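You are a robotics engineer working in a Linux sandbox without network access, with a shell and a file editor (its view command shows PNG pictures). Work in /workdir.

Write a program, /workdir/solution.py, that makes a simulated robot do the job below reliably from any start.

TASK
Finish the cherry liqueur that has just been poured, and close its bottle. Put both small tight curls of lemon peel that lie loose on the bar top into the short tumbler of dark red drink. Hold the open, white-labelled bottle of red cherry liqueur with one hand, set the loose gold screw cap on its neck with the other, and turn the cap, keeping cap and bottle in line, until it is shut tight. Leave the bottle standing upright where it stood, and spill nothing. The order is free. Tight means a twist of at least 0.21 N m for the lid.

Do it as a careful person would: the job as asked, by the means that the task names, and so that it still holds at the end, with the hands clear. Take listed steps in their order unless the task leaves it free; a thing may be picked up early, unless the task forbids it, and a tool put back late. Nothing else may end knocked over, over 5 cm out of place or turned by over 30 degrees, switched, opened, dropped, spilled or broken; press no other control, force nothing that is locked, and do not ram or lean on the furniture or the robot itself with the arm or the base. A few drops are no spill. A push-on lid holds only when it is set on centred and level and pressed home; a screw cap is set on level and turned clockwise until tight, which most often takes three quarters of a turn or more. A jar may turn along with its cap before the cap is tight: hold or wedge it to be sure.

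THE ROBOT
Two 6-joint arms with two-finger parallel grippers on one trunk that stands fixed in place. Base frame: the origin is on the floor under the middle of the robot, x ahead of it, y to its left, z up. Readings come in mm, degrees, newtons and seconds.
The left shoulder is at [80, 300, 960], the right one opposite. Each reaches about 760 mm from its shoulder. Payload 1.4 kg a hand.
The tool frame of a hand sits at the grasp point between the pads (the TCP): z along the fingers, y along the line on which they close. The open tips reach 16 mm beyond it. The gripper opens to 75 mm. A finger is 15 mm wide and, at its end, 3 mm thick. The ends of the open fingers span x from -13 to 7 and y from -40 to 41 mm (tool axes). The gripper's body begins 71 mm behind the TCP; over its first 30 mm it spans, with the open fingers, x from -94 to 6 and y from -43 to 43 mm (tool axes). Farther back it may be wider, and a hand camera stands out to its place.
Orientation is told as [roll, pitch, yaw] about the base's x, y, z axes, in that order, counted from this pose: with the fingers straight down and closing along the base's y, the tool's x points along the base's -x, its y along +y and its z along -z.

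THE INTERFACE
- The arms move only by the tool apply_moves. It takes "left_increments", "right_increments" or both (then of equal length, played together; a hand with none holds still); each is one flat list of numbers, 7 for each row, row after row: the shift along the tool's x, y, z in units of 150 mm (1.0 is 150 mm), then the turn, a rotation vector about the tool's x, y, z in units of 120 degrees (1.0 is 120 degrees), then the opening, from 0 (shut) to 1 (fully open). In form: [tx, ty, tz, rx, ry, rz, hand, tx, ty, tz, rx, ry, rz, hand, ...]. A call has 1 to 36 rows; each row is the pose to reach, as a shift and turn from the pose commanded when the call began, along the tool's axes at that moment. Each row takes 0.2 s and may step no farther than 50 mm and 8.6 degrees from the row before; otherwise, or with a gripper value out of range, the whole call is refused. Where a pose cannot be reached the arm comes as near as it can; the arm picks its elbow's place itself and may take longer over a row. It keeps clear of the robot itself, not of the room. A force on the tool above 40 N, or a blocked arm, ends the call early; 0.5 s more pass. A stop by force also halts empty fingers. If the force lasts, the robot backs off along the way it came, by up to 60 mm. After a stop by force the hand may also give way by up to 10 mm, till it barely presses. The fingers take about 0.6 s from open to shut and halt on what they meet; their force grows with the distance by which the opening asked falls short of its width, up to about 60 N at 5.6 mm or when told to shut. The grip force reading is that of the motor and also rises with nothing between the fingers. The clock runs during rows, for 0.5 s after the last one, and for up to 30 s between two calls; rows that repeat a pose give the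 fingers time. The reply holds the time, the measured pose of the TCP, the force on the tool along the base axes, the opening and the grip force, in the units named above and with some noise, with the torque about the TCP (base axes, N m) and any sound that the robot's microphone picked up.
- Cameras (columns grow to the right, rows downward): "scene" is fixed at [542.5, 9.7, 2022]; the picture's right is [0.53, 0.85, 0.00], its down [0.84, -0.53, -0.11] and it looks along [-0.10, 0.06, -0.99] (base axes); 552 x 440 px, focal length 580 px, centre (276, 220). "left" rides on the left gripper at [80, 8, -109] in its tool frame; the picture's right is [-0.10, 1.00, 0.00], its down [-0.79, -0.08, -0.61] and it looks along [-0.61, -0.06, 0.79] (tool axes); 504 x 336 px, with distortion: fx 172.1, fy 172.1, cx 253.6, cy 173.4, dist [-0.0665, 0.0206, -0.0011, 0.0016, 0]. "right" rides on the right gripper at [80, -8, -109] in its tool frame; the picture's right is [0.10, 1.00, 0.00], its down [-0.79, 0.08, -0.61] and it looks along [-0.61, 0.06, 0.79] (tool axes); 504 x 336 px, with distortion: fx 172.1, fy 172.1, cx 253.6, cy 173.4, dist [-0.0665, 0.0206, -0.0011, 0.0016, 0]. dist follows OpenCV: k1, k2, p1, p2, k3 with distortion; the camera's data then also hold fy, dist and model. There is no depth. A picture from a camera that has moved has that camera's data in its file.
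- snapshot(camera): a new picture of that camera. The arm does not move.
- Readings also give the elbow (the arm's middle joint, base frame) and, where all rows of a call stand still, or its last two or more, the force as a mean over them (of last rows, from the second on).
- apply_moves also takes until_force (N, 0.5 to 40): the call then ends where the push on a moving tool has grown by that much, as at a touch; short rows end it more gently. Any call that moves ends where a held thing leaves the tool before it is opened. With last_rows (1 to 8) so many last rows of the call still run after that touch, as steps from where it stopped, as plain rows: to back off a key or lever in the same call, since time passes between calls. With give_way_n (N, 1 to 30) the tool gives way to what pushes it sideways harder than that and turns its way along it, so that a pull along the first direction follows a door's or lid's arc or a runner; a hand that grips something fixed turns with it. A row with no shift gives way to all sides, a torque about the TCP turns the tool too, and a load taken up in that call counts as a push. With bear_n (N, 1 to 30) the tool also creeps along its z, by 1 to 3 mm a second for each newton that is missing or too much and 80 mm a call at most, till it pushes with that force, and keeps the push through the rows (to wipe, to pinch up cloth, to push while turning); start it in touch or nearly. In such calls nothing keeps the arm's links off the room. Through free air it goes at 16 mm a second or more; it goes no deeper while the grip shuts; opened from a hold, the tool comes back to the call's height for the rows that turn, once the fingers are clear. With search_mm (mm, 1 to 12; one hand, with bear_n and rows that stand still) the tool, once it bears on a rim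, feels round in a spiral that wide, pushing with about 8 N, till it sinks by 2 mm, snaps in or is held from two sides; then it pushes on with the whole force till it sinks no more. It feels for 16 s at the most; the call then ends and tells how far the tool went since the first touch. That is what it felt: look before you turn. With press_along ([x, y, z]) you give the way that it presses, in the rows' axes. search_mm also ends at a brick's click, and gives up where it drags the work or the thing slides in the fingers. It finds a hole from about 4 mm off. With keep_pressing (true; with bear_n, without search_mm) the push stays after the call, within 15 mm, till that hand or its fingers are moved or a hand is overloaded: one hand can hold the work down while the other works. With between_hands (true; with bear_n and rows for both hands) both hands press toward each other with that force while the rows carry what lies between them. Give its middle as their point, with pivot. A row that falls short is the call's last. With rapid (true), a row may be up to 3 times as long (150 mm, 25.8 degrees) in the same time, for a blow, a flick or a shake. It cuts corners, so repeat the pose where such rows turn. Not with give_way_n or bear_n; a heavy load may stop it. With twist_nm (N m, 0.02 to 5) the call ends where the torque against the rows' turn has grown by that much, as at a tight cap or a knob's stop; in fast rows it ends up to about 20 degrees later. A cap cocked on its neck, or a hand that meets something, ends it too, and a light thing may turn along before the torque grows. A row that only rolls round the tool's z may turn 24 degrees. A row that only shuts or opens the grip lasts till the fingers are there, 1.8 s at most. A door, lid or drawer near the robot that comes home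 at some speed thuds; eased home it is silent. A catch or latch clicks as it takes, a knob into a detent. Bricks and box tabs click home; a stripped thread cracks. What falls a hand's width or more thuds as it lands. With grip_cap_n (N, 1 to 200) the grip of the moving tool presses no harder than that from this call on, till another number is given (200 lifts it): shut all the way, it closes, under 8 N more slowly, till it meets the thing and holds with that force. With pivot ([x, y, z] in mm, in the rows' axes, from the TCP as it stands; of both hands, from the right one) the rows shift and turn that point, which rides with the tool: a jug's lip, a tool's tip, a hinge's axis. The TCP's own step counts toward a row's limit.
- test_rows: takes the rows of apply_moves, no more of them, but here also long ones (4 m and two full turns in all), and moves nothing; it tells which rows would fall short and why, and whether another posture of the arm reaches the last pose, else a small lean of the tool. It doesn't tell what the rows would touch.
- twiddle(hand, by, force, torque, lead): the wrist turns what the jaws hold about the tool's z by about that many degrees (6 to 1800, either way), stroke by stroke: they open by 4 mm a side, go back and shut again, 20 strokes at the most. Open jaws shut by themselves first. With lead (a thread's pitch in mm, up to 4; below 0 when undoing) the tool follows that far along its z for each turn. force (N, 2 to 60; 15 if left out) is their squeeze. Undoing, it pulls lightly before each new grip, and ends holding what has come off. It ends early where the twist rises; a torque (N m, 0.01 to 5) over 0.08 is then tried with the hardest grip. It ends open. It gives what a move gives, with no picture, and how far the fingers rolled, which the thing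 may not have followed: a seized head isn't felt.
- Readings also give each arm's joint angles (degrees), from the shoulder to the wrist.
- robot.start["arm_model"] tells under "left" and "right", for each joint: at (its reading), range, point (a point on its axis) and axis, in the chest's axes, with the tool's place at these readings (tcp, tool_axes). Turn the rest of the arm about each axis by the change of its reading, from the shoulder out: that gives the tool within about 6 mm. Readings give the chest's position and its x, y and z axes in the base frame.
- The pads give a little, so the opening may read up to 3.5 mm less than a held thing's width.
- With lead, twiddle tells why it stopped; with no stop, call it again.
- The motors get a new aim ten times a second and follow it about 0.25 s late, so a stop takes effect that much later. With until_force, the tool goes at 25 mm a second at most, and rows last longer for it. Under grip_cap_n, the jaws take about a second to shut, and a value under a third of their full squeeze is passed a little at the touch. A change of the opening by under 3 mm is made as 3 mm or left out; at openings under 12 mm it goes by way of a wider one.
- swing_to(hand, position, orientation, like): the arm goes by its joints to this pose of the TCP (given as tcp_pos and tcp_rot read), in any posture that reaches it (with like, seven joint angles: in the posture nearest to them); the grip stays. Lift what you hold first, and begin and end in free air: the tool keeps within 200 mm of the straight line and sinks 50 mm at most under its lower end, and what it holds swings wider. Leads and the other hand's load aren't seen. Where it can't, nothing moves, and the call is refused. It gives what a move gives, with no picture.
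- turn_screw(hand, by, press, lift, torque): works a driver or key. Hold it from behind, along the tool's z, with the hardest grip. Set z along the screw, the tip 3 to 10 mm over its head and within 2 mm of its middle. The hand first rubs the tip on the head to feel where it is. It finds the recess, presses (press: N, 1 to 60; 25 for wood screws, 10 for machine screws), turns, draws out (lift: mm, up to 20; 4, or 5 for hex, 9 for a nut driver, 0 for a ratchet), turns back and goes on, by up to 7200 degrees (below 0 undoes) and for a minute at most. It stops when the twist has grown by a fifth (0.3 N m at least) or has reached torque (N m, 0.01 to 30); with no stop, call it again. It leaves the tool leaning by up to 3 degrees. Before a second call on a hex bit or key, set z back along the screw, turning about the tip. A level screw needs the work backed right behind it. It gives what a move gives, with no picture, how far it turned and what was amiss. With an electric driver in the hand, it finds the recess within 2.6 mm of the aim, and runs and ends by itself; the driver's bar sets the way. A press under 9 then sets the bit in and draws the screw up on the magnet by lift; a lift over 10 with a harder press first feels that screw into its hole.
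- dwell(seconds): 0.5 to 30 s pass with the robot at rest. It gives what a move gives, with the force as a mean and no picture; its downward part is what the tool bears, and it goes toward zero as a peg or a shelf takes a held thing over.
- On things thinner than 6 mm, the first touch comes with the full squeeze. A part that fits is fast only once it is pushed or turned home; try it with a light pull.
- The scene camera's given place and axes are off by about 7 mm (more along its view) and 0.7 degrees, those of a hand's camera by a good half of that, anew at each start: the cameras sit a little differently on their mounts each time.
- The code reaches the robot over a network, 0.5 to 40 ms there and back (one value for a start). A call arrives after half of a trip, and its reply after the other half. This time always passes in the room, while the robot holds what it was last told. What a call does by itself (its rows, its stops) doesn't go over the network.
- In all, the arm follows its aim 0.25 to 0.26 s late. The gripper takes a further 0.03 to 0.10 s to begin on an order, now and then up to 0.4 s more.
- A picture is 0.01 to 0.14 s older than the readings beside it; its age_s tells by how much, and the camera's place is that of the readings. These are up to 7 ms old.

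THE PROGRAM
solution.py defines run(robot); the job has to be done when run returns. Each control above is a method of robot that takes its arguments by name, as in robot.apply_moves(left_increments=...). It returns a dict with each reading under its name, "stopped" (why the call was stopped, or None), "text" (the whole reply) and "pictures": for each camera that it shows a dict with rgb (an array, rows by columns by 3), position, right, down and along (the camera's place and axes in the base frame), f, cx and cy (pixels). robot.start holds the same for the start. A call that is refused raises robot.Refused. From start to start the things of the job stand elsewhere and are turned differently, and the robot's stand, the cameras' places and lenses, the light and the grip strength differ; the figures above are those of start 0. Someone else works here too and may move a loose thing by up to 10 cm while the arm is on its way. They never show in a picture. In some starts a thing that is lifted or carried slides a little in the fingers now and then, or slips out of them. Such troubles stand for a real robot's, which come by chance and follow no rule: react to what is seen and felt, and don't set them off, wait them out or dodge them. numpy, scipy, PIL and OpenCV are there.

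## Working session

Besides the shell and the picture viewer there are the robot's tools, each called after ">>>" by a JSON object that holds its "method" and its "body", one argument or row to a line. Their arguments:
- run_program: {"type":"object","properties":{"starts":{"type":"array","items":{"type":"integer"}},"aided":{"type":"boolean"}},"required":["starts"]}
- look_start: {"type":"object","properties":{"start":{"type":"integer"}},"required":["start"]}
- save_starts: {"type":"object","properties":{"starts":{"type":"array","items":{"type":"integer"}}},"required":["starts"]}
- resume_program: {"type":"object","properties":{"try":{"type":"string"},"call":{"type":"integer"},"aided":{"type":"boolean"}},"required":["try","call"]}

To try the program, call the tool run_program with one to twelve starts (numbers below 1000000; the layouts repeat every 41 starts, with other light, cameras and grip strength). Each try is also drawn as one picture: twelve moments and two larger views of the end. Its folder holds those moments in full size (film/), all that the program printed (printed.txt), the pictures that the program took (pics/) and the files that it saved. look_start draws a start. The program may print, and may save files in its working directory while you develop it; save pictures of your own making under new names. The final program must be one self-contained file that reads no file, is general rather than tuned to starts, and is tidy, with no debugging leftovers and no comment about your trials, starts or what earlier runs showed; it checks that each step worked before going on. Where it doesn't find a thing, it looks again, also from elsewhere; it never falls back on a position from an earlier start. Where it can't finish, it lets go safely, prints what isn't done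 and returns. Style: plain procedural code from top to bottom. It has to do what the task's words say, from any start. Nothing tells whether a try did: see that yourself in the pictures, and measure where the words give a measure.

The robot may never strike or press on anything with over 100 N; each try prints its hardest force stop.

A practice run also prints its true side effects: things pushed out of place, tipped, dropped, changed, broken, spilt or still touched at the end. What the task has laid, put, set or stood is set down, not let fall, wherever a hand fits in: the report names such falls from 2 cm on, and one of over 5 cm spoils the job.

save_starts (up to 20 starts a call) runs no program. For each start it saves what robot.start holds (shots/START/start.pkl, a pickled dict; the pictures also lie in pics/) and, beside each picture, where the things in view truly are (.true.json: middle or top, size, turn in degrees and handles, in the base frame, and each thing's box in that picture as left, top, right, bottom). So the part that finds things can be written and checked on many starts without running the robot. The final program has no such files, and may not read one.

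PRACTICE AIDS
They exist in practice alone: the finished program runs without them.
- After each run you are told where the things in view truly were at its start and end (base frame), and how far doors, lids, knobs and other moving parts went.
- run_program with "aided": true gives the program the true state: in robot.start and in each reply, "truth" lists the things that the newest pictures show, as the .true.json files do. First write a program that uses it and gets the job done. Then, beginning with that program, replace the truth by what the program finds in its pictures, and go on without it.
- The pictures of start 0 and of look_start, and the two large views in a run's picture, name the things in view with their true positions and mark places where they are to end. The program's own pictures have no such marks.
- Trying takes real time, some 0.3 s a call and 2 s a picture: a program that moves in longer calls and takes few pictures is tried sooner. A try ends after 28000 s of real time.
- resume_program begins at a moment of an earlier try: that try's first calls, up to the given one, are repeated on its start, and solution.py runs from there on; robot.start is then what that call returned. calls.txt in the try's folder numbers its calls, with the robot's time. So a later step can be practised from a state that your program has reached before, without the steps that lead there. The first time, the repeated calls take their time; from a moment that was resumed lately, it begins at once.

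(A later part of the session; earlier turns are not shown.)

```bash
cd /workdir/dev; ls; wc -l p*.py; cat p1_base.py p2_camera.py
```

```text
cam.py
data.py
e1.py
e2.py
e3.py
e4.py
e5.py
e6.py
e7.py
e8.py
e9.py
fake.py
kin.py
lib.py
mk.sh
mont.py
mot.py
o1.txt
o2.txt
p1_base.py
p2_camera.py
p3_travel.py
p4_calib.py
p5_find.py
p6_plan.py
t1.py
t10.py
t11.py
t12.py
t13.py
t14.py
t15.py
t16.py
t17.py
t18.py
t19.py
t2.py
t3.py
t4.py
t5.py
t6.py
t7.py
t8.py
t9.py
  332 p1_base.py
   68 p2_camera.py
  135 p3_travel.py
   96 p4_calib.py
  159 p5_find.py
  197 p6_plan.py
  987 total
"""Put two lemon curls into the tumbler and screw the cap onto the liqueur bottle.

Lengths are in mm, angles in degrees, places in the robot's base frame.
"""
import cv2
import numpy as np
from scipy.optimize import least_squares
from scipy.spatial.transform import Rotation

# The robot.
HANDS = ("left", "right")
CAMERAS = HANDS + ("scene",)
SIDE = {"left": 1.0, "right": -1.0}
OTHER = {"left": "right", "right": "left"}
JOINT_LOW = np.array([-140.0, -65, 22, -84, 10, -112])
JOINT_HIGH = np.array([160.0, 112, 168, 84, 170, 112])
FINGERS_DOWN = np.diag([-1.0, 1.0, -1.0])
WRIST_TO_TCP = np.array([44.0, 0.0, 166.25])
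FULL_OPENING = 75.0
DITHER = np.array([0.5, 1.1, -1.3, 1.2, 0.7, 0.7])
# Likely size of a camera's errors: its arm's six joint offsets, the TCP's error in the
# first posture, and the camera's shift and turn on its mount.
ERROR_SPREAD = np.array([0.35, 0.3, 0.45, 2.3, 1.5, 2.3, 1.8, 1.8, 1.8, 2.3, 2.3, 2.3, 0.25, 0.25, 0.25])

# The bar and the things on it. Profiles are (height over the bar, radius).
BAR_Z = 920.0
STRIP_DEPTH = 280.0
BOTTLE_PROFILE = np.array([[0, 36], [105, 36], [120, 34.5], [135, 30], [160, 20.5],
                           [182, 13.5], [195, 12.5], [253, 12.5]])
BOTTLE_HEIGHT = 253.0
TUMBLER_PROFILE = np.array([[0, 34], [92, 39]])
TUMBLER_HEIGHT = 92.0
DRINK_HEIGHT = 22.0
CAP_RADIUS = 16.0
CAP_HEIGHT = 22.0
CURL_RADIUS = 8.0
UP = np.array([0.0, 0.0, 1.0])

# Grips: the point of the tool where the thing sits, and how wide the fingers open for it.
PINCH_POINT = np.array([1.0, 0.0, 9.0])
CAP_POINT = np.array([0.0, 0.0, 2.0])
NECK_POINT = np.array([0.0, 0.0, 4.0])
CURL_OPENING = 44.0
CAP_OPENING = 54.0
NECK_OPENING = 60.0
NECK_GRIP_HEIGHT = 190.0
SEATED_HEIGHT = 249.0      # of the cap's middle, before it is turned
HOVER_HEIGHT = 277.0

arms = {}    # per hand: commanded joints, opening, calibration
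world = {}   # the robot, its last reply, the bar's edge and the things found


# ---------------------------------------------------------------- kinematics

def turn(axis, angle):
    """Rotation matrices about axis 0, 1 or 2."""
    angle = np.radians(angle)
    matrix = np.zeros(np.shape(angle) + (3, 3))
    i, j = (axis + 1) % 3, (axis + 2) % 3
    matrix[..., axis, axis] = 1
    matrix[..., i, i] = matrix[..., j, j] = np.cos(angle)
    matrix[..., j, i] = np.sin(angle)
    matrix[..., i, j] = -np.sin(angle)
    return matrix


def aim(yaw, pitch, roll=0.0):
    """Tool axes with the fingers raised by pitch from straight down, toward yaw."""
    return turn(2, yaw) @ turn(1, -np.asarray(pitch)) @ FINGERS_DOWN @ turn(2, roll)


def rotation_vector(matrix):
    return Rotation.from_matrix(matrix).as_rotvec(degrees=True)


def heading(vector):
    return np.degrees(np.arctan2(vector[..., 1], vector[..., 0]))


def direction(angle):
    return turn(2, angle)[..., 0]


def length(vector):
    return np.linalg.norm(vector, axis=-1)


def at_height(place, height):
    """The point over place at this height over the bar."""
    return np.asarray(place) * [1, 1, 0] + UP * (BAR_Z + np.asarray(height)[..., None])


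def arm_base(hand):
    return np.array([60.0, 300.0 * SIDE[hand], 960.0]) + arms[hand]["shift"]


def bearing(hand, place):
    return heading(place - arm_base(hand))


def chain(hand, joints):
    """TCP, tool axes and centres of the links' bulk for joint angles (..., 6)."""
    q = np.moveaxis(joints, -1, 0)
    swing = turn(2, -SIDE[hand] * q[0])
    shoulder = arm_base(hand) + 20 * swing[..., 0]
    elbow = shoulder + 264 * (swing @ turn(1, q[1]))[..., 2]
    forearm = swing @ turn(1, q[1] + q[2])
    crank = elbow - 60 * forearm[..., 0]
    knuckle = crank + 245 * forearm[..., 2]
    link = swing @ turn(1, q[1] + q[2] + q[3])
    wrist = knuckle + 74 * link[..., 2]
    axes = link @ turn(0, SIDE[hand] * (90 - q[4])) @ turn(2, -SIDE[hand] * q[5])
    bulk = [shoulder + (elbow - shoulder) * k for k in (0.55, 0.78, 1)]
    bulk += [crank + (knuckle - crank) * k for k in np.linspace(0, 1, 6)]
    bulk += [(knuckle + wrist) / 2, wrist, wrist - 55 * link[..., 0]]
    return wrist + axes @ WRIST_TO_TCP, axes, np.stack(bulk, -2)


def tool_pose(hand, joints):
    return chain(hand, joints)[:2]


def solve_joints(hand, place, axes):
    """Joint angles for tool poses; NaN where the arm is too short."""
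    wrist = place - axes @ WRIST_TO_TCP - arm_base(hand)
    swing = heading(wrist)
    local = turn(2, -swing) @ axes
    bend = -np.degrees(np.arcsin(np.clip(local[..., 1, 2], -1, 1)))
    pitch = (np.degrees(np.arctan2(local[..., 0, 2], local[..., 2, 2])) + 60) % 360 - 60
    roll = heading((turn(0, -bend) @ turn(1, -pitch) @ local)[..., 0])
    out = length(wrist[..., :2]) - 20 - 74 * np.sin(np.radians(pitch))
    high = wrist[..., 2] - 74 * np.cos(np.radians(pitch))
    forearm = np.hypot(245, 60)
    cosine = (out ** 2 + high ** 2 - 264 ** 2 - forearm ** 2) / (2 * 264 * forearm)
    fold = np.arccos(np.where(np.abs(cosine) <= 1, cosine, np.nan))
    shoulder = np.degrees(np.arctan2(out, high)
                          - np.arctan2(forearm * np.sin(fold), 264 + forearm * cosine))
    elbow = np.degrees(fold + np.arctan2(60, 245))
    side = SIDE[hand]
    return np.stack([-side * swing, shoulder, elbow, pitch - shoulder - elbow,
                     90 - side * bend, -side * roll], -1)


def in_range(hand, joints):
    read = joints - arms[hand]["offset"]
    return ((read >= JOINT_LOW) & (read <= JOINT_HIGH)).all(-1)


def read_joints(hand):
    """The motors' angles, from the TCP reading, which is finer than the joints' own."""
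    reply = world["reply"]
    axes = Rotation.from_euler("xyz", reply[hand + "_tcp_rot"], degrees=True).as_matrix()
    joints = solve_joints(hand, reply[hand + "_tcp_pos"] + arms[hand]["shift"], axes @ FINGERS_DOWN)
    coarse = np.delete(reply[hand + "_joint angles"], 2)
    return joints if np.abs(joints - coarse).max() < 1 else coarse


def true_joints(hand):
    return read_joints(hand) + arms[hand]["offset"]


def true_pose(hand):
    return tool_pose(hand, true_joints(hand))


def aimed_joints(hand):
    return arms[hand]["command"] + arms[hand]["offset"]


# ----------------------------------------------------------------- clearance

def finger_points(opening):
    """Points on the outline of both fingers, in tool axes."""
    points = []
    for z, top in ((15, -4), (6, -10), (-4, -18), (-17, -29), (-30, -41), (-44, -59), (-58, -92)):
        thickness = 3 + (15 - z) * 0.27
        for side in (-1, 1):
            inner, outer = side * opening / 2, side * (opening / 2 + thickness)
            points += [[6, inner, z], [6, outer, z], [top, inner, z],
                       [(top + 6) / 2, (inner + outer) / 2, z]]
    return np.array(points)


def arm_spheres(hand, joints, opening):
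    """Centres and radii of spheres that stand for the arm; the fingers come first."""
    place, axes, bulk = chain(hand, joints)
    fingers = finger_points(opening)
    body = [[x, y, z, 8] for x in (-86, -58, -30, -2) for y in (-35, -12, 12, 35) for z in (-72, -93)]
    body += [[-44, 0, z, 33] for z in (-110, -135)]
    body += [[x, 0, -114, 7] for x in (5, 25, 45, 62)] + [[83, 8 * SIDE[hand], -112, 19]]
    body = np.array(body, float)
    local = np.vstack([fingers, body[:, :3]])
    centres = place[..., None, :] + local @ np.swapaxes(axes, -1, -2)
    radii = np.concatenate([np.zeros(len(fingers)), body[:, 3], np.full(bulk.shape[-2], 40.0)])
    return np.concatenate([centres, bulk], -2), radii


def corner_distance(a, b):
    """Signed distance to the quadrant a < 0, b < 0."""
    return np.hypot(np.maximum(a, 0), np.maximum(b, 0)) + np.minimum(np.maximum(a, b), 0)


def depth_on_bar(place):
    return place @ direction(world["bar_heading"]) - world["bar_edge"]


def thing_distance(name, place, points):
    radial = length(points[..., :2] - place[:2])
    height = points[..., 2] - BAR_Z
    if name == "bottle":
        return corner_distance(radial - np.interp(height, *BOTTLE_PROFILE.T), height - BOTTLE_HEIGHT - 4)
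    if name == "tumbler":
        wall = np.abs(radial - np.interp(height, *TUMBLER_PROFILE.T)) - 1.5
        return np.minimum(corner_distance(wall, height - TUMBLER_HEIGHT),
                          corner_distance(radial - 35, height - DRINK_HEIGHT))
    return corner_distance(radial - CAP_RADIUS, height - CAP_HEIGHT)


def clearance(hand, joints, opening, ignore=(), things=None, partner=None):
    """Least distance of the arm from the room, the things and the other arm.

    ignore names things to leave out; "bar" in it lets the fingers alone touch the bar.
    partner gives the other arm's joints in place of its present ones.
    """
    points, radii = arm_spheres(hand, joints, opening)
    depth, height = depth_on_bar(points), points[..., 2] - BAR_Z
    gap = corner_distance(-depth, height)
    if "bar" in ignore:
        gap[..., radii == 0] = np.inf
    gap = np.minimum(gap, corner_distance(world["free_depth"] - depth, height - 310))
    gap = np.minimum(gap, corner_distance(points[..., 0] - 205, height + 10))
    gap = np.minimum(gap, length(points[..., :2]) - 70)
    for name, place in (world["things"] if things is None else things).items():
        if name not in ignore:
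            gap = np.minimum(gap, thing_distance(name, place, points))
    gap = (gap - radii).min(-1)
    other = OTHER[hand]
    if other not in ignore:
        theirs, their_radii = arm_spheres(other, aimed_joints(other) if partner is None else partner,
                                          arms[other]["opening"])
        square = (points ** 2).sum(-1)[..., None] + (theirs ** 2).sum(-1) - 2 * points @ theirs.T
        apart = (np.sqrt(np.maximum(square, 0)) - their_radii).min(-1) - radii
        gap = np.minimum(gap, apart.min(-1) - 10)
    return gap


def path_clearance(hand, paths, opening, **options):
    """Least clearance along each of paths (n, poses, 6); -inf where one is out of reach."""
    gaps = np.full(len(paths), -np.inf)
    usable = np.flatnonzero(in_range(hand, paths).all(-1))
    for part in np.array_split(usable, 1 + len(usable) * paths.shape[1] // 300):
        if len(part):
            gaps[part] = clearance(hand, paths[part], opening, **options).min(-1)
    return gaps


# -------------------------------------------------------------------- motion

def spaced(hand, path, step):
    """The joint path after its first point, cut into rows of at most step."""
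    rows = []
    for start, end in zip(path[:-1], path[1:]):
        places, axes = tool_pose(hand, np.linspace(start, end, 9))
        turned = length(rotation_vector(np.swapaxes(axes[:-1], 1, 2) @ axes[1:])).max()
        count = 8 * max(length(np.diff(places, axis=0)).max() / step, turned / 7.5)
        rows += list(np.linspace(start, end, int(count) + 2)[1:])
    return np.array(rows)


def follow(hand, path, step=40.0, **options):
    """Move through true joint angles. Returns the reason if the move was stopped."""
    arm = arms[hand]
    rows = spaced(hand, np.vstack([arm["command"], np.asarray(path) - arm["offset"]]), step)
    for first in range(0, len(rows), 36):
        part = rows[first:first + 36]
        origin, frame = tool_pose(hand, arm["command"])
        places, axes = tool_pose(hand, part)
        increments = np.column_stack([(places - origin) @ frame / 150,
                                      rotation_vector(frame.T @ axes) / 120,
                                      np.full(len(part), arm["asked"] / FULL_OPENING)])
        world["reply"] = world["robot"].apply_moves(
            **{hand + "_increments": increments.ravel().tolist()}, **options)
        arm["command"] = part[-1]
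        if world["reply"]["stopped"] or "out of reach" in world["reply"]["text"]:
            arm["command"] = read_joints(hand)
            return world["reply"]["stopped"] or "out of reach"
    return None


def shake(hand, joints, size=1.0):
    """Rock the joints about their aim, less and less, so that friction lets them settle there."""
    swings = size * np.linspace(1.3, 0.3, 14) * (-1) ** np.arange(14)
    return follow(hand, joints + np.append(swings, 0)[:, None] * DITHER)


def settle(hand, joints, tolerance=1.5):
    """Bring the arm truly to joints, making up for its friction and sag."""
    goal, target = tool_pose(hand, joints)[0], joints
    for _ in range(3):
        stopped = shake(hand, target)
        if stopped or length(true_pose(hand)[0] - goal) < tolerance:
            return stopped
        target = target + np.clip(joints - true_joints(hand), -1, 1)
    return None


def straight(hand, place, axes=None):
    """Joint path that takes the TCP to place on a straight line."""
    origin, frame = tool_pose(hand, aimed_joints(hand))
    swing = np.zeros(3) if axes is None else rotation_vector(frame.T @ axes)
    share = np.linspace(0, 1, 2 + int(max(length(place - origin) / 25, length(swing) / 7)))[1:, None]
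    return solve_joints(hand, origin + share * (place - origin),
                        frame @ Rotation.from_rotvec(share * swing, degrees=True).as_matrix())


def set_grip(hand, opening, force=None):
    """Open or shut the fingers and return the width that they reach."""
    arms[hand]["asked"] = opening
    follow(hand, [aimed_joints(hand)], **({} if force is None else {"grip_cap_n": force}))
    arms[hand]["opening"] = world["reply"][hand + "_gripper_width"]
    return arms[hand]["opening"]


def begin(robot):
    world.update(robot=robot, reply=robot.start, things={}, free_depth=0.0,
                 errors={camera: np.zeros(len(ERROR_SPREAD)) for camera in CAMERAS})
    for hand in HANDS:
        arms[hand] = {"offset": np.zeros(6), "shift": np.zeros(3),
                      "asked": FULL_OPENING, "opening": FULL_OPENING}
        arms[hand]["command"] = arms[hand]["first_joints"] = read_joints(hand)
        arms[hand]["first_place"] = true_pose(hand)[0]


# ------------------------------------------------------------------- cameras

def project(view, points):
    """Pixel columns and rows of points; NaN for those behind the camera or far off its axis."""
    local = (points - view["place"]) @ view["axes"].T
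    ahead = np.where(local[..., 2] > 0.4 * length(local), local[..., 2], np.nan)
    x, y = local[..., 0] / ahead, local[..., 1] / ahead
    k1, k2, p1, p2, k3 = view["distortion"]
    square = x * x + y * y
    scale = 1 + square * (k1 + square * (k2 + square * k3))
    bent = np.stack([x * scale + 2 * p1 * x * y + p2 * (square + 2 * x * x),
                     y * scale + 2 * p2 * x * y + p1 * (square + 2 * y * y)], -1)
    return bent * np.diag(view["lens"])[:2] + view["lens"][:2, 2]


def camera_rays(view, pixels):
    """Unit rays through pixels, in the camera's axes."""
    flat = cv2.undistortPointsIter(np.asarray(pixels, float).reshape(-1, 1, 2), view["lens"],
                                   view["distortion"], None, None, (3, 20, 1e-9)).reshape(-1, 2)
    rays = np.column_stack([flat, np.ones(len(flat))])
    return rays / length(rays)[:, None]


def sample(image, pixels):
    """The image's values at pixels; NaN outside it."""
    flat = np.nan_to_num(pixels.reshape(-1, 2), nan=-9.0).astype(np.float32)
    padded = np.pad(flat, ((0, -len(flat) % 1024), (0, 0))).reshape(-1, 1024, 2)
    values = cv2.remap(image, padded, None, cv2.INTER_LINEAR, borderValue=(np.nan,) * 4)
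    return values.reshape(-1, *image.shape[2:])[:len(flat)].reshape(*pixels.shape[:-1], *image.shape[2:])


def balanced(rgb):
    """The picture without its colour cast; most of the room is grey."""
    tint = np.median(((rgb + 2) / (rgb[..., 1:2] + 2)).reshape(-1, 3), axis=0)
    return np.minimum(rgb * (tint.max() / tint), 255) * (tint[1] / tint.max())


def make_view(camera, picture):
    rough = np.array([picture["right"], picture["down"], picture["along"]], float)
    lens = np.array([[picture["f"], 0, picture["cx"] - 0.5],
                     [0, picture.get("fy", picture["f"]), picture["cy"] - 0.5], [0, 0, 1]])
    view = {"camera": camera, "rgb": balanced(np.asarray(picture["rgb"], np.float32)), "lens": lens,
            "distortion": np.array(picture.get("dist", np.zeros(5)), float),
            "place": np.array(picture["position"], float),
            "axes": Rotation.from_matrix(rough).as_matrix()}
    view["shade"] = np.log(view["rgb"].mean(-1) + 12)
    return view


def find_bar(view):
    """Heading and distance of the bar's front edge, from the pale mat behind the dark strip."""
    best = (0.0, 700.0)
    along = np.arange(-900.0, 900, 15)[:, None]
    for angles, distances, gaps in ((np.arange(-70, 70, 2.0), np.arange(-250, 300, 10.0), (20, 60)),
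                                    (np.arange(-3, 3, 0.25), np.arange(-25, 25, 1.0), (3, 6))):
        scores = []
        for angle in best[0] + angles:
            normal = direction(angle)
            line = (best[1] + distances)[:, None, None] * normal + along * direction(angle + 90)
            steps = [sample(view["shade"], project(view, line + BAR_Z * UP + gap * normal))
                     - sample(view["shade"], project(view, line + BAR_Z * UP - gap * normal))
                     for gap in gaps]
            scores.append(np.nansum(np.clip(steps, -1, 1), axis=(0, 2)))
        row, column = np.unravel_index(np.argmax(scores), np.shape(scores))
        best = (best[0] + angles[row], best[1] + distances[column])
    return best[0], best[1] - STRIP_DEPTH
```

```bash
cd /workdir/dev; cat p3_travel.py p4_calib.py p5_find.py
```

```text
# ------------------------------------------------------------------ planning

def grid(*ranges):
    """All combinations of the ranges' values, one flat array for each range."""
    return [values.ravel().astype(float) for values in np.meshgrid(*ranges, indexing="ij")]


def choose(hand, paths, costs, opening, least, ample, **options):
    """Index and total cost of the best of paths (n, poses, 6), or (None, inf).

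    A path must keep least clear of everything; each mm short of ample adds 1 to its cost.
    """
    usable = np.flatnonzero(in_range(hand, paths).all(-1))
    usable = usable[np.argsort(costs[usable], kind="stable")]
    best, lowest = None, np.inf
    size = max(1, 200 // paths.shape[1])
    for first in range(0, len(usable), size):
        part = usable[first:first + size]
        if costs[part[0]] >= lowest:
            break
        gaps = clearance(hand, paths[part], opening, **options).min(-1)
        totals = np.where(gaps >= least, costs[part] + np.maximum(ample - gaps, 0), np.inf)
        if totals.min() < lowest:
            best, lowest = part[totals.argmin()], totals.min()
    return best, lowest


def route(hand, goal):
    """Joint path from the arm's pose to goal through free air, or None."""
    start, opening = aimed_joints(hand), arms[hand]["opening"]
    ends = clearance(hand, np.array([start, goal]), opening)
    random = np.random.default_rng(0)

    def span(a, b):
        return length((a - b) * [8, 7, 5, 3, 3, 1.5])

    def free(a, b, margin):
        line = np.linspace(a, b, 3 + int(span(a, b) / 14))
        need = np.minimum(ends[0] - 2 + 0.12 * span(line, start), ends[1] - 2 + 0.12 * span(line, goal))
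        need = np.minimum(need, margin)
        return all((clearance(hand, line[k::3], opening) >= need[k::3]).all() for k in (1, 2, 0))

    for margin in (25, 12):
        if free(start, goal, margin):
            return [goal]
        share = random.uniform(0, 1, (500, 1))
        spread = random.uniform(0.15, 1, (500, 1)) * [25, 30, 30, 30, 35, 15]
        stops = start + share * (goal - start) + spread * random.normal(size=(500, 6))
        stops = stops[in_range(hand, stops)]
        stops = stops[clearance(hand, stops, opening) >= margin]
        stops = stops[np.argsort(span(stops, start) + span(stops, goal))][:120]
        firsts, lasts = [], []
        for stop in stops:
            from_start, to_goal = free(start, stop, margin), free(stop, goal, margin)
            if from_start and to_goal:
                return [stop, goal]
            firsts += [stop] * from_start
            lasts += [stop] * to_goal
        pairs = sorted(([a, b] for a in firsts for b in lasts),
                       key=lambda pair: span(start, pair[0]) + span(*pair) + span(pair[1], goal))
        for a, b in pairs[:150]:
            if free(a, b, margin):
                return [a, b, goal]
    return None


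def travel(hand, goal):
    """Go to goal through free air. Tells whether the arm got there."""
    path = route(hand, goal)
    if path is None:
        return False
    return follow(hand, np.repeat(path, 2, axis=0)) is None


def front_pose(hand, inward, height, yaw, pitch, roll, depth=0.0):
    """Joints for a pose in front of the bar, as like the one asked for as there is room for.

    inward, yaw and roll count toward the robot's middle, from the arm's base and the bar's normal.
    """
    normal, side = direction(world["bar_heading"]), -SIDE[hand]
    back, shift, rise, tilt = grid(np.arange(0, 420, 20), (-60, 0, 60), (-80, -40, 0, 40), (0, 12, 24))
    places = (at_height(arm_base(hand), height + rise)
              + (depth - back - depth_on_bar(arm_base(hand)))[:, None] * normal
              + (side * (inward + shift))[:, None] * np.cross(UP, normal))
    poses = solve_joints(hand, places, aim(world["bar_heading"] + side * yaw, pitch + tilt, side * roll))
    costs = 0.1 * back + 0.15 * np.abs(shift) + 0.2 * np.abs(rise) + 0.6 * tilt
    best, _ = choose(hand, poses[:, None], costs, arms[hand]["opening"], 20, 40)
    return None if best is None else poses[best]


def park(hand):
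    goal = front_pose(hand, -60, 130, 10, 25, 0, depth=-150)
    return goal is not None and travel(hand, goal)


def leave_start(hand):
    """Draw the hand back from the bar and raise it above the bar's top."""
    place, axes = tool_pose(hand, aimed_joints(hand))
    points, radii = arm_spheres(hand, aimed_joints(hand), FULL_OPENING)
    back = np.clip((depth_on_bar(points) + radii).max() + 20, 0, max(place[0] - 228, 0))
    place = place - back * direction(world["bar_heading"])
    for goal in (place, np.maximum(place, [-np.inf, -np.inf, BAR_Z + 50])):
        path = straight(hand, goal)
        if in_range(hand, path).all():
            follow(hand, path, step=25)


def take_view(camera):
    """A new picture, with the camera's place corrected as far as it is known."""
    view = make_view(camera, world["robot"].snapshot(camera=camera)["pictures"][camera])
    view["arms"] = {hand: read_joints(hand) for hand in HANDS}
    view["openings"] = {hand: arms[hand]["opening"] for hand in HANDS}
    view["given"] = view["place"], view["axes"]
    return view


SURVEY = ((-70, 190, 45, 50, 15), (0, 150, -15, 25, -30), (130, 290, 30, 38, 15),
          (210, 250, -15, 45, -20), (200, 150, 15, 40, 0), (90, 150, 20, 70, 0))


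def survey():
    """Pictures of the bar from both hands in varied poses, and from the scene camera."""
    views = []
    for hand in HANDS:
        leave_start(hand)
        park(hand)
    for hand in HANDS:
        for wish in SURVEY:
            goal = front_pose(hand, *wish)
            if goal is not None and travel(hand, goal):
                views.append(take_view(hand))
        park(hand)
    return views + [take_view("scene")]


# --------------------------------------------------------------- calibration

def camera_pose(view, errors):
    """Place and axes of a view's camera, given that camera's errors."""
    place, axes = view["mount"]
    if view["camera"] in HANDS:
        arm = arms[view["camera"]]
        joints = np.array([view["arms"][view["camera"]], arm["first_joints"]]) + errors[:6]
        (tool, first), (frame, _) = tool_pose(view["camera"], joints)
        place, axes = arm["first_place"] + errors[6:9] + tool - first + frame @ place, axes @ frame.T
    return place + errors[9:12] @ axes, Rotation.from_rotvec(errors[12:], degrees=True).as_matrix() @ axes


def unhidden(view):
    """Mask of the pixels that the robot's arms do not cover."""
    mask = np.ones(view["shade"].shape, np.uint8)
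    for hand in HANDS:
        joints = view["arms"][hand] + arms[hand]["offset"]
        place, axes, bulk = chain(hand, joints)
        fingers = finger_points(view["openings"][hand])
        body = np.column_stack(grid((-94, 6), (-45, 45), (-62, -101, -125)))
        for part in (fingers[fingers[:, 1] < 0], fingers[fingers[:, 1] > 0], body):
            outline = project(view, place + part @ axes.T)
            outline = outline[np.isfinite(outline).all(1)].astype(np.int32)
            if len(outline) > 2:
                cv2.fillConvexPoly(mask, cv2.convexHull(outline), 0)
        if hand != view["camera"]:
            centres = np.vstack([bulk, place + axes @ [-44, 0, -125]])
            for centre, pixel in zip(centres, project(view, centres)):
                if np.isfinite(pixel).all():
                    radius = 45 * view["lens"][0, 0] / ((centre - view["place"]) @ view["axes"][2])
                    cv2.circle(mask, pixel.astype(int).tolist(), int(radius), 0, -1)
    return cv2.erode(mask, np.ones((9, 9))) > 0


def straight_edges(view):
    """For each straight edge in the view, the normal of its plane and its length in pixels."""
    grey = (255 * (view["rgb"].mean(-1) / 255) ** 0.7).astype(np.uint8)
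    ends = cv2.createLineSegmentDetector(cv2.LSD_REFINE_STD).detect(grey)[0]
    ends = np.zeros((0, 2, 2)) if ends is None else ends.reshape(-1, 2, 2)
    sizes = length(ends[:, 0] - ends[:, 1])
    keep = (sizes > 14) & (sample(view["seen"].astype(np.float32), ends.mean(1)) > 0.9)
    if not keep.any():
        return np.zeros((0, 3)), np.zeros(0)
    normals = np.cross(camera_rays(view, ends[keep, 0]), camera_rays(view, ends[keep, 1]))
    return normals / length(normals)[:, None], sizes[keep]


def calibrate(views, marks, widths):
    """Fit the cameras' errors, the bar's heading and the places of marks to the views.

    The room's straight edges run along, across or upright to the bar; marks are yellow things on it.
    widths are the outlier limits of the successive rounds. Returns the marks' places.
    """
    count = len(ERROR_SPREAD)
    state = np.concatenate([world["errors"][camera] for camera in CAMERAS]
                           + [[world["bar_heading"]], marks[:, :2].ravel()])
    shared = np.arange(3 * count, len(state))
    spread = np.concatenate([ERROR_SPREAD, ERROR_SPREAD, 1.8 * ERROR_SPREAD, np.full(len(shared), 500.0)])
    expected = np.concatenate([np.zeros(3 * count), state[shared]])

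    def misfit(view, values, pairing=None):
        place, axes = camera_pose(view, values[:count])
        normals, sizes = view["edges"]
        slants = np.degrees(normals @ axes @ turn(2, values[count]))
        places = np.column_stack([values[count + 1:].reshape(-1, 2), marks[:, 2]])
        misses = project({**view, "place": place, "axes": axes}, places)[:, None] - view["blobs"][:, :2]
        if pairing is None:
            near = length(misses) * length(places - place)[:, None] / view["lens"][0, 0] < 25
            pairing = np.abs(slants).argmin(1), near & (near.sum(1, keepdims=True) == 1)
        slants = slants[np.arange(len(slants)), pairing[0]] / np.hypot(0.4, 16 / sizes)
        return np.concatenate([slants, misses[pairing[1]].ravel()]), pairing

    for width in widths:
        normal, pull = np.diag(spread ** -2), (expected - state) / spread ** 2
        for view in views:
            used = np.concatenate([count * CAMERAS.index(view["camera"]) + np.arange(count), shared])
            misses, pairing = misfit(view, state[used])
            slopes = np.nan_to_num([(misfit(view, state[used] + step, pairing)[0] - misses) / 0.01
                                    for step in 0.01 * np.eye(len(used))])
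            weighted = slopes / (1 + (misses / width) ** 2) ** 2
            normal[np.ix_(used, used)] += weighted @ slopes.T
            pull[used] -= weighted @ misses
        state = state + np.linalg.solve(normal, pull)

    world["errors"] = dict(zip(CAMERAS, state[:3 * count].reshape(3, count)))
    world["bar_heading"] = state[3 * count]
    for hand, arm in arms.items():
        arm["offset"] = world["errors"][hand][:6]
        arm["shift"] = arm["shift"] + (arm["first_place"] + world["errors"][hand][6:9]
                                       - tool_pose(hand, arm["first_joints"] + arm["offset"])[0])
    for view in views:
        view["place"], view["axes"] = camera_pose(view, world["errors"][view["camera"]])
    return np.column_stack([state[shared[1:]].reshape(-1, 2), marks[:, 2]])


# ------------------------------------------------------------ finding things

def on_plane(view, pixels, height):
    """Where the rays through pixels meet the level at this height over the bar."""
    rays = camera_rays(view, pixels) @ view["axes"]
    return view["place"] + rays * (BAR_Z + height - view["place"][2]) / np.minimum(rays[:, 2:], -1e-3)


def yellow_mask(view):
    """Yellow and golden pixels, with the white glints next to them."""
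    red, green, blue = np.moveaxis(cv2.GaussianBlur(view["rgb"], (0, 0), 0.6), -1, 0)
    yellow = np.minimum(red, 1.25 * green) - blue
    mask = (yellow > 0.2 * red + 7) & (green > 0.66 * red)
    mask &= yellow > 0.25 * cv2.dilate(yellow, np.ones((5, 5)))
    ground = cv2.medianBlur(green.astype(np.uint8), 31).astype(np.float32)
    glint = (green > 1.6 * ground + 20) & (yellow > -5) & (cv2.dilate(mask.astype(np.uint8), np.ones((7, 7))) > 0)
    return cv2.morphologyEx((mask | glint).astype(np.uint8), cv2.MORPH_CLOSE, np.ones((3, 3)))


def yellow_blobs(view):
    """Middle column and row, and size in pixels, of each yellow patch that is wholly in sight."""
    count, labels = cv2.connectedComponents(cv2.dilate(view["yellow"], None))
    hidden = np.pad(~view["seen"][1:-1, 1:-1], 1, constant_values=True)
    blobs = []
    for label in np.setdiff1d(np.arange(1, count), labels[hidden]):
        pixels = np.argwhere((labels == label) & (view["yellow"] > 0))[:, ::-1].astype(np.float32)
        if len(pixels) > 6:
            middle, sides, _ = cv2.minAreaRect(pixels)
            blobs.append([*middle, max(sides) + 1])
    return np.reshape(blobs, (-1, 3))


def in_sight(view, points):
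    return sample(view["seen"].astype(np.float32), project(view, points)) > 0.9


def yellow_things(views, tolerance=9.0):
    """Places of the small yellow things on the dark strip, each with the views that show it."""
    origins, rays, owners = [], [], []
    for index, view in enumerate(views):
        for blob in view["blobs"]:
            offset = on_plane(view, blob[:2], 9)[0] - view["place"]
            size = blob[2] * (offset @ view["axes"][2]) / view["lens"][0, 0]
            if -15 < depth_on_bar(view["place"] + offset) < STRIP_DEPTH + 30 and 11 < size < 62:
                origins.append(view["place"])
                rays.append(offset)
                owners.append(index)
    origins, rays, owners = np.reshape(origins, (-1, 3)), np.reshape(rays, (-1, 3)), np.array(owners)
    found = []
    while len(rays):
        ranges = length(rays)
        across = (np.eye(3) - rays[:, :, None] * rays[:, None] / ranges[:, None, None] ** 2)
        across = across / np.minimum(tolerance * (0.7 + ranges / 1000), 1.5 * tolerance)[:, None, None]

        def support(place):
            return length(np.einsum("nij,nj->ni", across, place - origins)) < 1

        place = max(origins + rays, key=lambda guess: support(guess).sum())
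        for _ in range(3):
            near = support(place)
            misses = np.einsum("nij,nj->ni", across[near], origins[near] - place)
            place = place + np.append(np.linalg.lstsq(across[near, :, :2].reshape(-1, 2), misses.ravel())[0], 0)
        found.append((place, np.unique(owners[near])))
        origins, rays, owners = origins[~near], rays[~near], owners[~near]
    return found


def ring(view, places, radius, height, angles):
    """Points round each of places, at angles from the side that faces the camera."""
    facing = heading(view["place"] - places)
    return at_height(places, height)[..., None, :] + radius * direction(facing[..., None] + np.asarray(angles))


def values_at(view, image, points):
    return sample(image, project(view, points))


def cap_likeness(views, place):
    """How much of a cap's outline the yellow thing at place fills; a curl fills about half."""
    shares = []
    for view in views:
        points = np.vstack([ring(view, place, 13, 21, np.arange(0, 360, 30)),
                            ring(view, place, 14, 9, np.arange(-75, 76, 25))])
        shares.append(np.nanmean(np.append(values_at(view, view["yellow"].astype(np.float32), points), 0)))
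    return np.median(shares)


def band_score(name, view, places):
    """How well the view shows the bottle's red foot or the tumbler's dark drink at places; NaN if hidden."""
    if name == "bottle":
        image, radius, height, most = view["redness"], 35.0, 9, 0.3
    else:
        image, radius, height, most = view["darkness"], 32.0, 15, 0.3
    arc = np.arange(-60, 61, 20)
    inside = values_at(view, image, ring(view, places, radius - 1, height, arc))
    flanks = values_at(view, image, ring(view, places, radius - 3, height, (-75, 75)))
    ahead = values_at(view, image, ring(view, places, radius + 9, 0, arc))
    beside = values_at(view, image, ring(view, places, radius + 6, height, (-90, 90)))
    front = np.clip(inside - ahead, -most, most).mean(-1)
    sides = np.clip(flanks - beside, -most, most)
    return (front + np.minimum(front, sides.min(-1)) + 0.5 * np.minimum(front, sides.max(-1))) / (2.5 * most)


def outline_score(name, view, places):
    """Mean strength of the picture's edges along the outline of the thing at places."""
    profile = BOTTLE_PROFILE if name == "bottle" else TUMBLER_PROFILE
    heights = np.linspace(5, 110 if name == "bottle" else 90, 12)
    lines = [np.stack([ring(view, places, np.interp(h, *profile.T), h, [side])[..., 0, :] for h in heights], -2)
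             for side in (-85, 85)]
    if name == "bottle":
        lines.append(ring(view, places, 35, 3, np.arange(-75, 76, 15)))
    else:
        lines.append(ring(view, places, 38.5, TUMBLER_HEIGHT - 1, np.arange(0, 360, 15)))
        lines.append(ring(view, places, 32, DRINK_HEIGHT, np.arange(0, 360, 30)))
    strengths = []
    for line in lines:
        pixels = project(view, line)
        along = np.gradient(pixels, axis=-2)
        normal = 1.2 * along[..., ::-1] * [1, -1] / (length(along)[..., None] + 1e-6)
        before, on, after = (sample(view["tones"], pixels + k * normal) for k in (-1, 0, 1))
        contrast = length(after - before)
        if name == "tumbler" and line is not lines[-1]:
            contrast = length(2 * on - before - after)
        strengths.append(np.nan_to_num(np.minimum(contrast / 0.5, 1), nan=0.15))
    return np.concatenate(strengths, -1).mean(-1)


def find_glass(name, views, places):
    """The likeliest place of the bottle or tumbler, searched from places, and its score."""
    def band(spots):
        scores = np.array([band_score(name, view, spots) for view in views])
        return np.nansum(np.maximum(scores, -0.1), 0) / np.maximum(np.isfinite(scores).sum(0), 0.6 * len(views))

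    best = places[band(places).argmax()]
    for step in (2.0, 0.5):
        spots = best + step * np.column_stack(grid(range(-5, 6), range(-5, 6), [0]))
        fits = np.mean([outline_score(name, view, spots) for view in views], 0)
        best = spots[(band(spots) + 2 * fits).argmax()]
    return best, band(best[None])[0]


def strip_places(step=7.0):
    normal = direction(world["bar_heading"])
    depth, across = grid(np.arange(25, STRIP_DEPTH + 5, step), np.arange(-650, 750, step))
    return BAR_Z * UP + (world["bar_edge"] + depth)[:, None] * normal + across[:, None] * np.cross(UP, normal)


def prepare(view):
    """Add to a view what the searches look at."""
    view["seen"] = unhidden(view)
    view["edges"] = straight_edges(view)
    view["yellow"] = yellow_mask(view)
    view["blobs"] = yellow_blobs(view)
    rgb = np.where(view["seen"][..., None], view["rgb"], np.nan).astype(np.float32)
    view["tones"] = np.log(rgb + 12)
    view["darkness"] = -view["tones"].mean(-1)
    view["redness"] = view["tones"][..., 0] - view["tones"][..., 1] - np.maximum(view["tones"][..., 1] - view["tones"][..., 2], 0)
```

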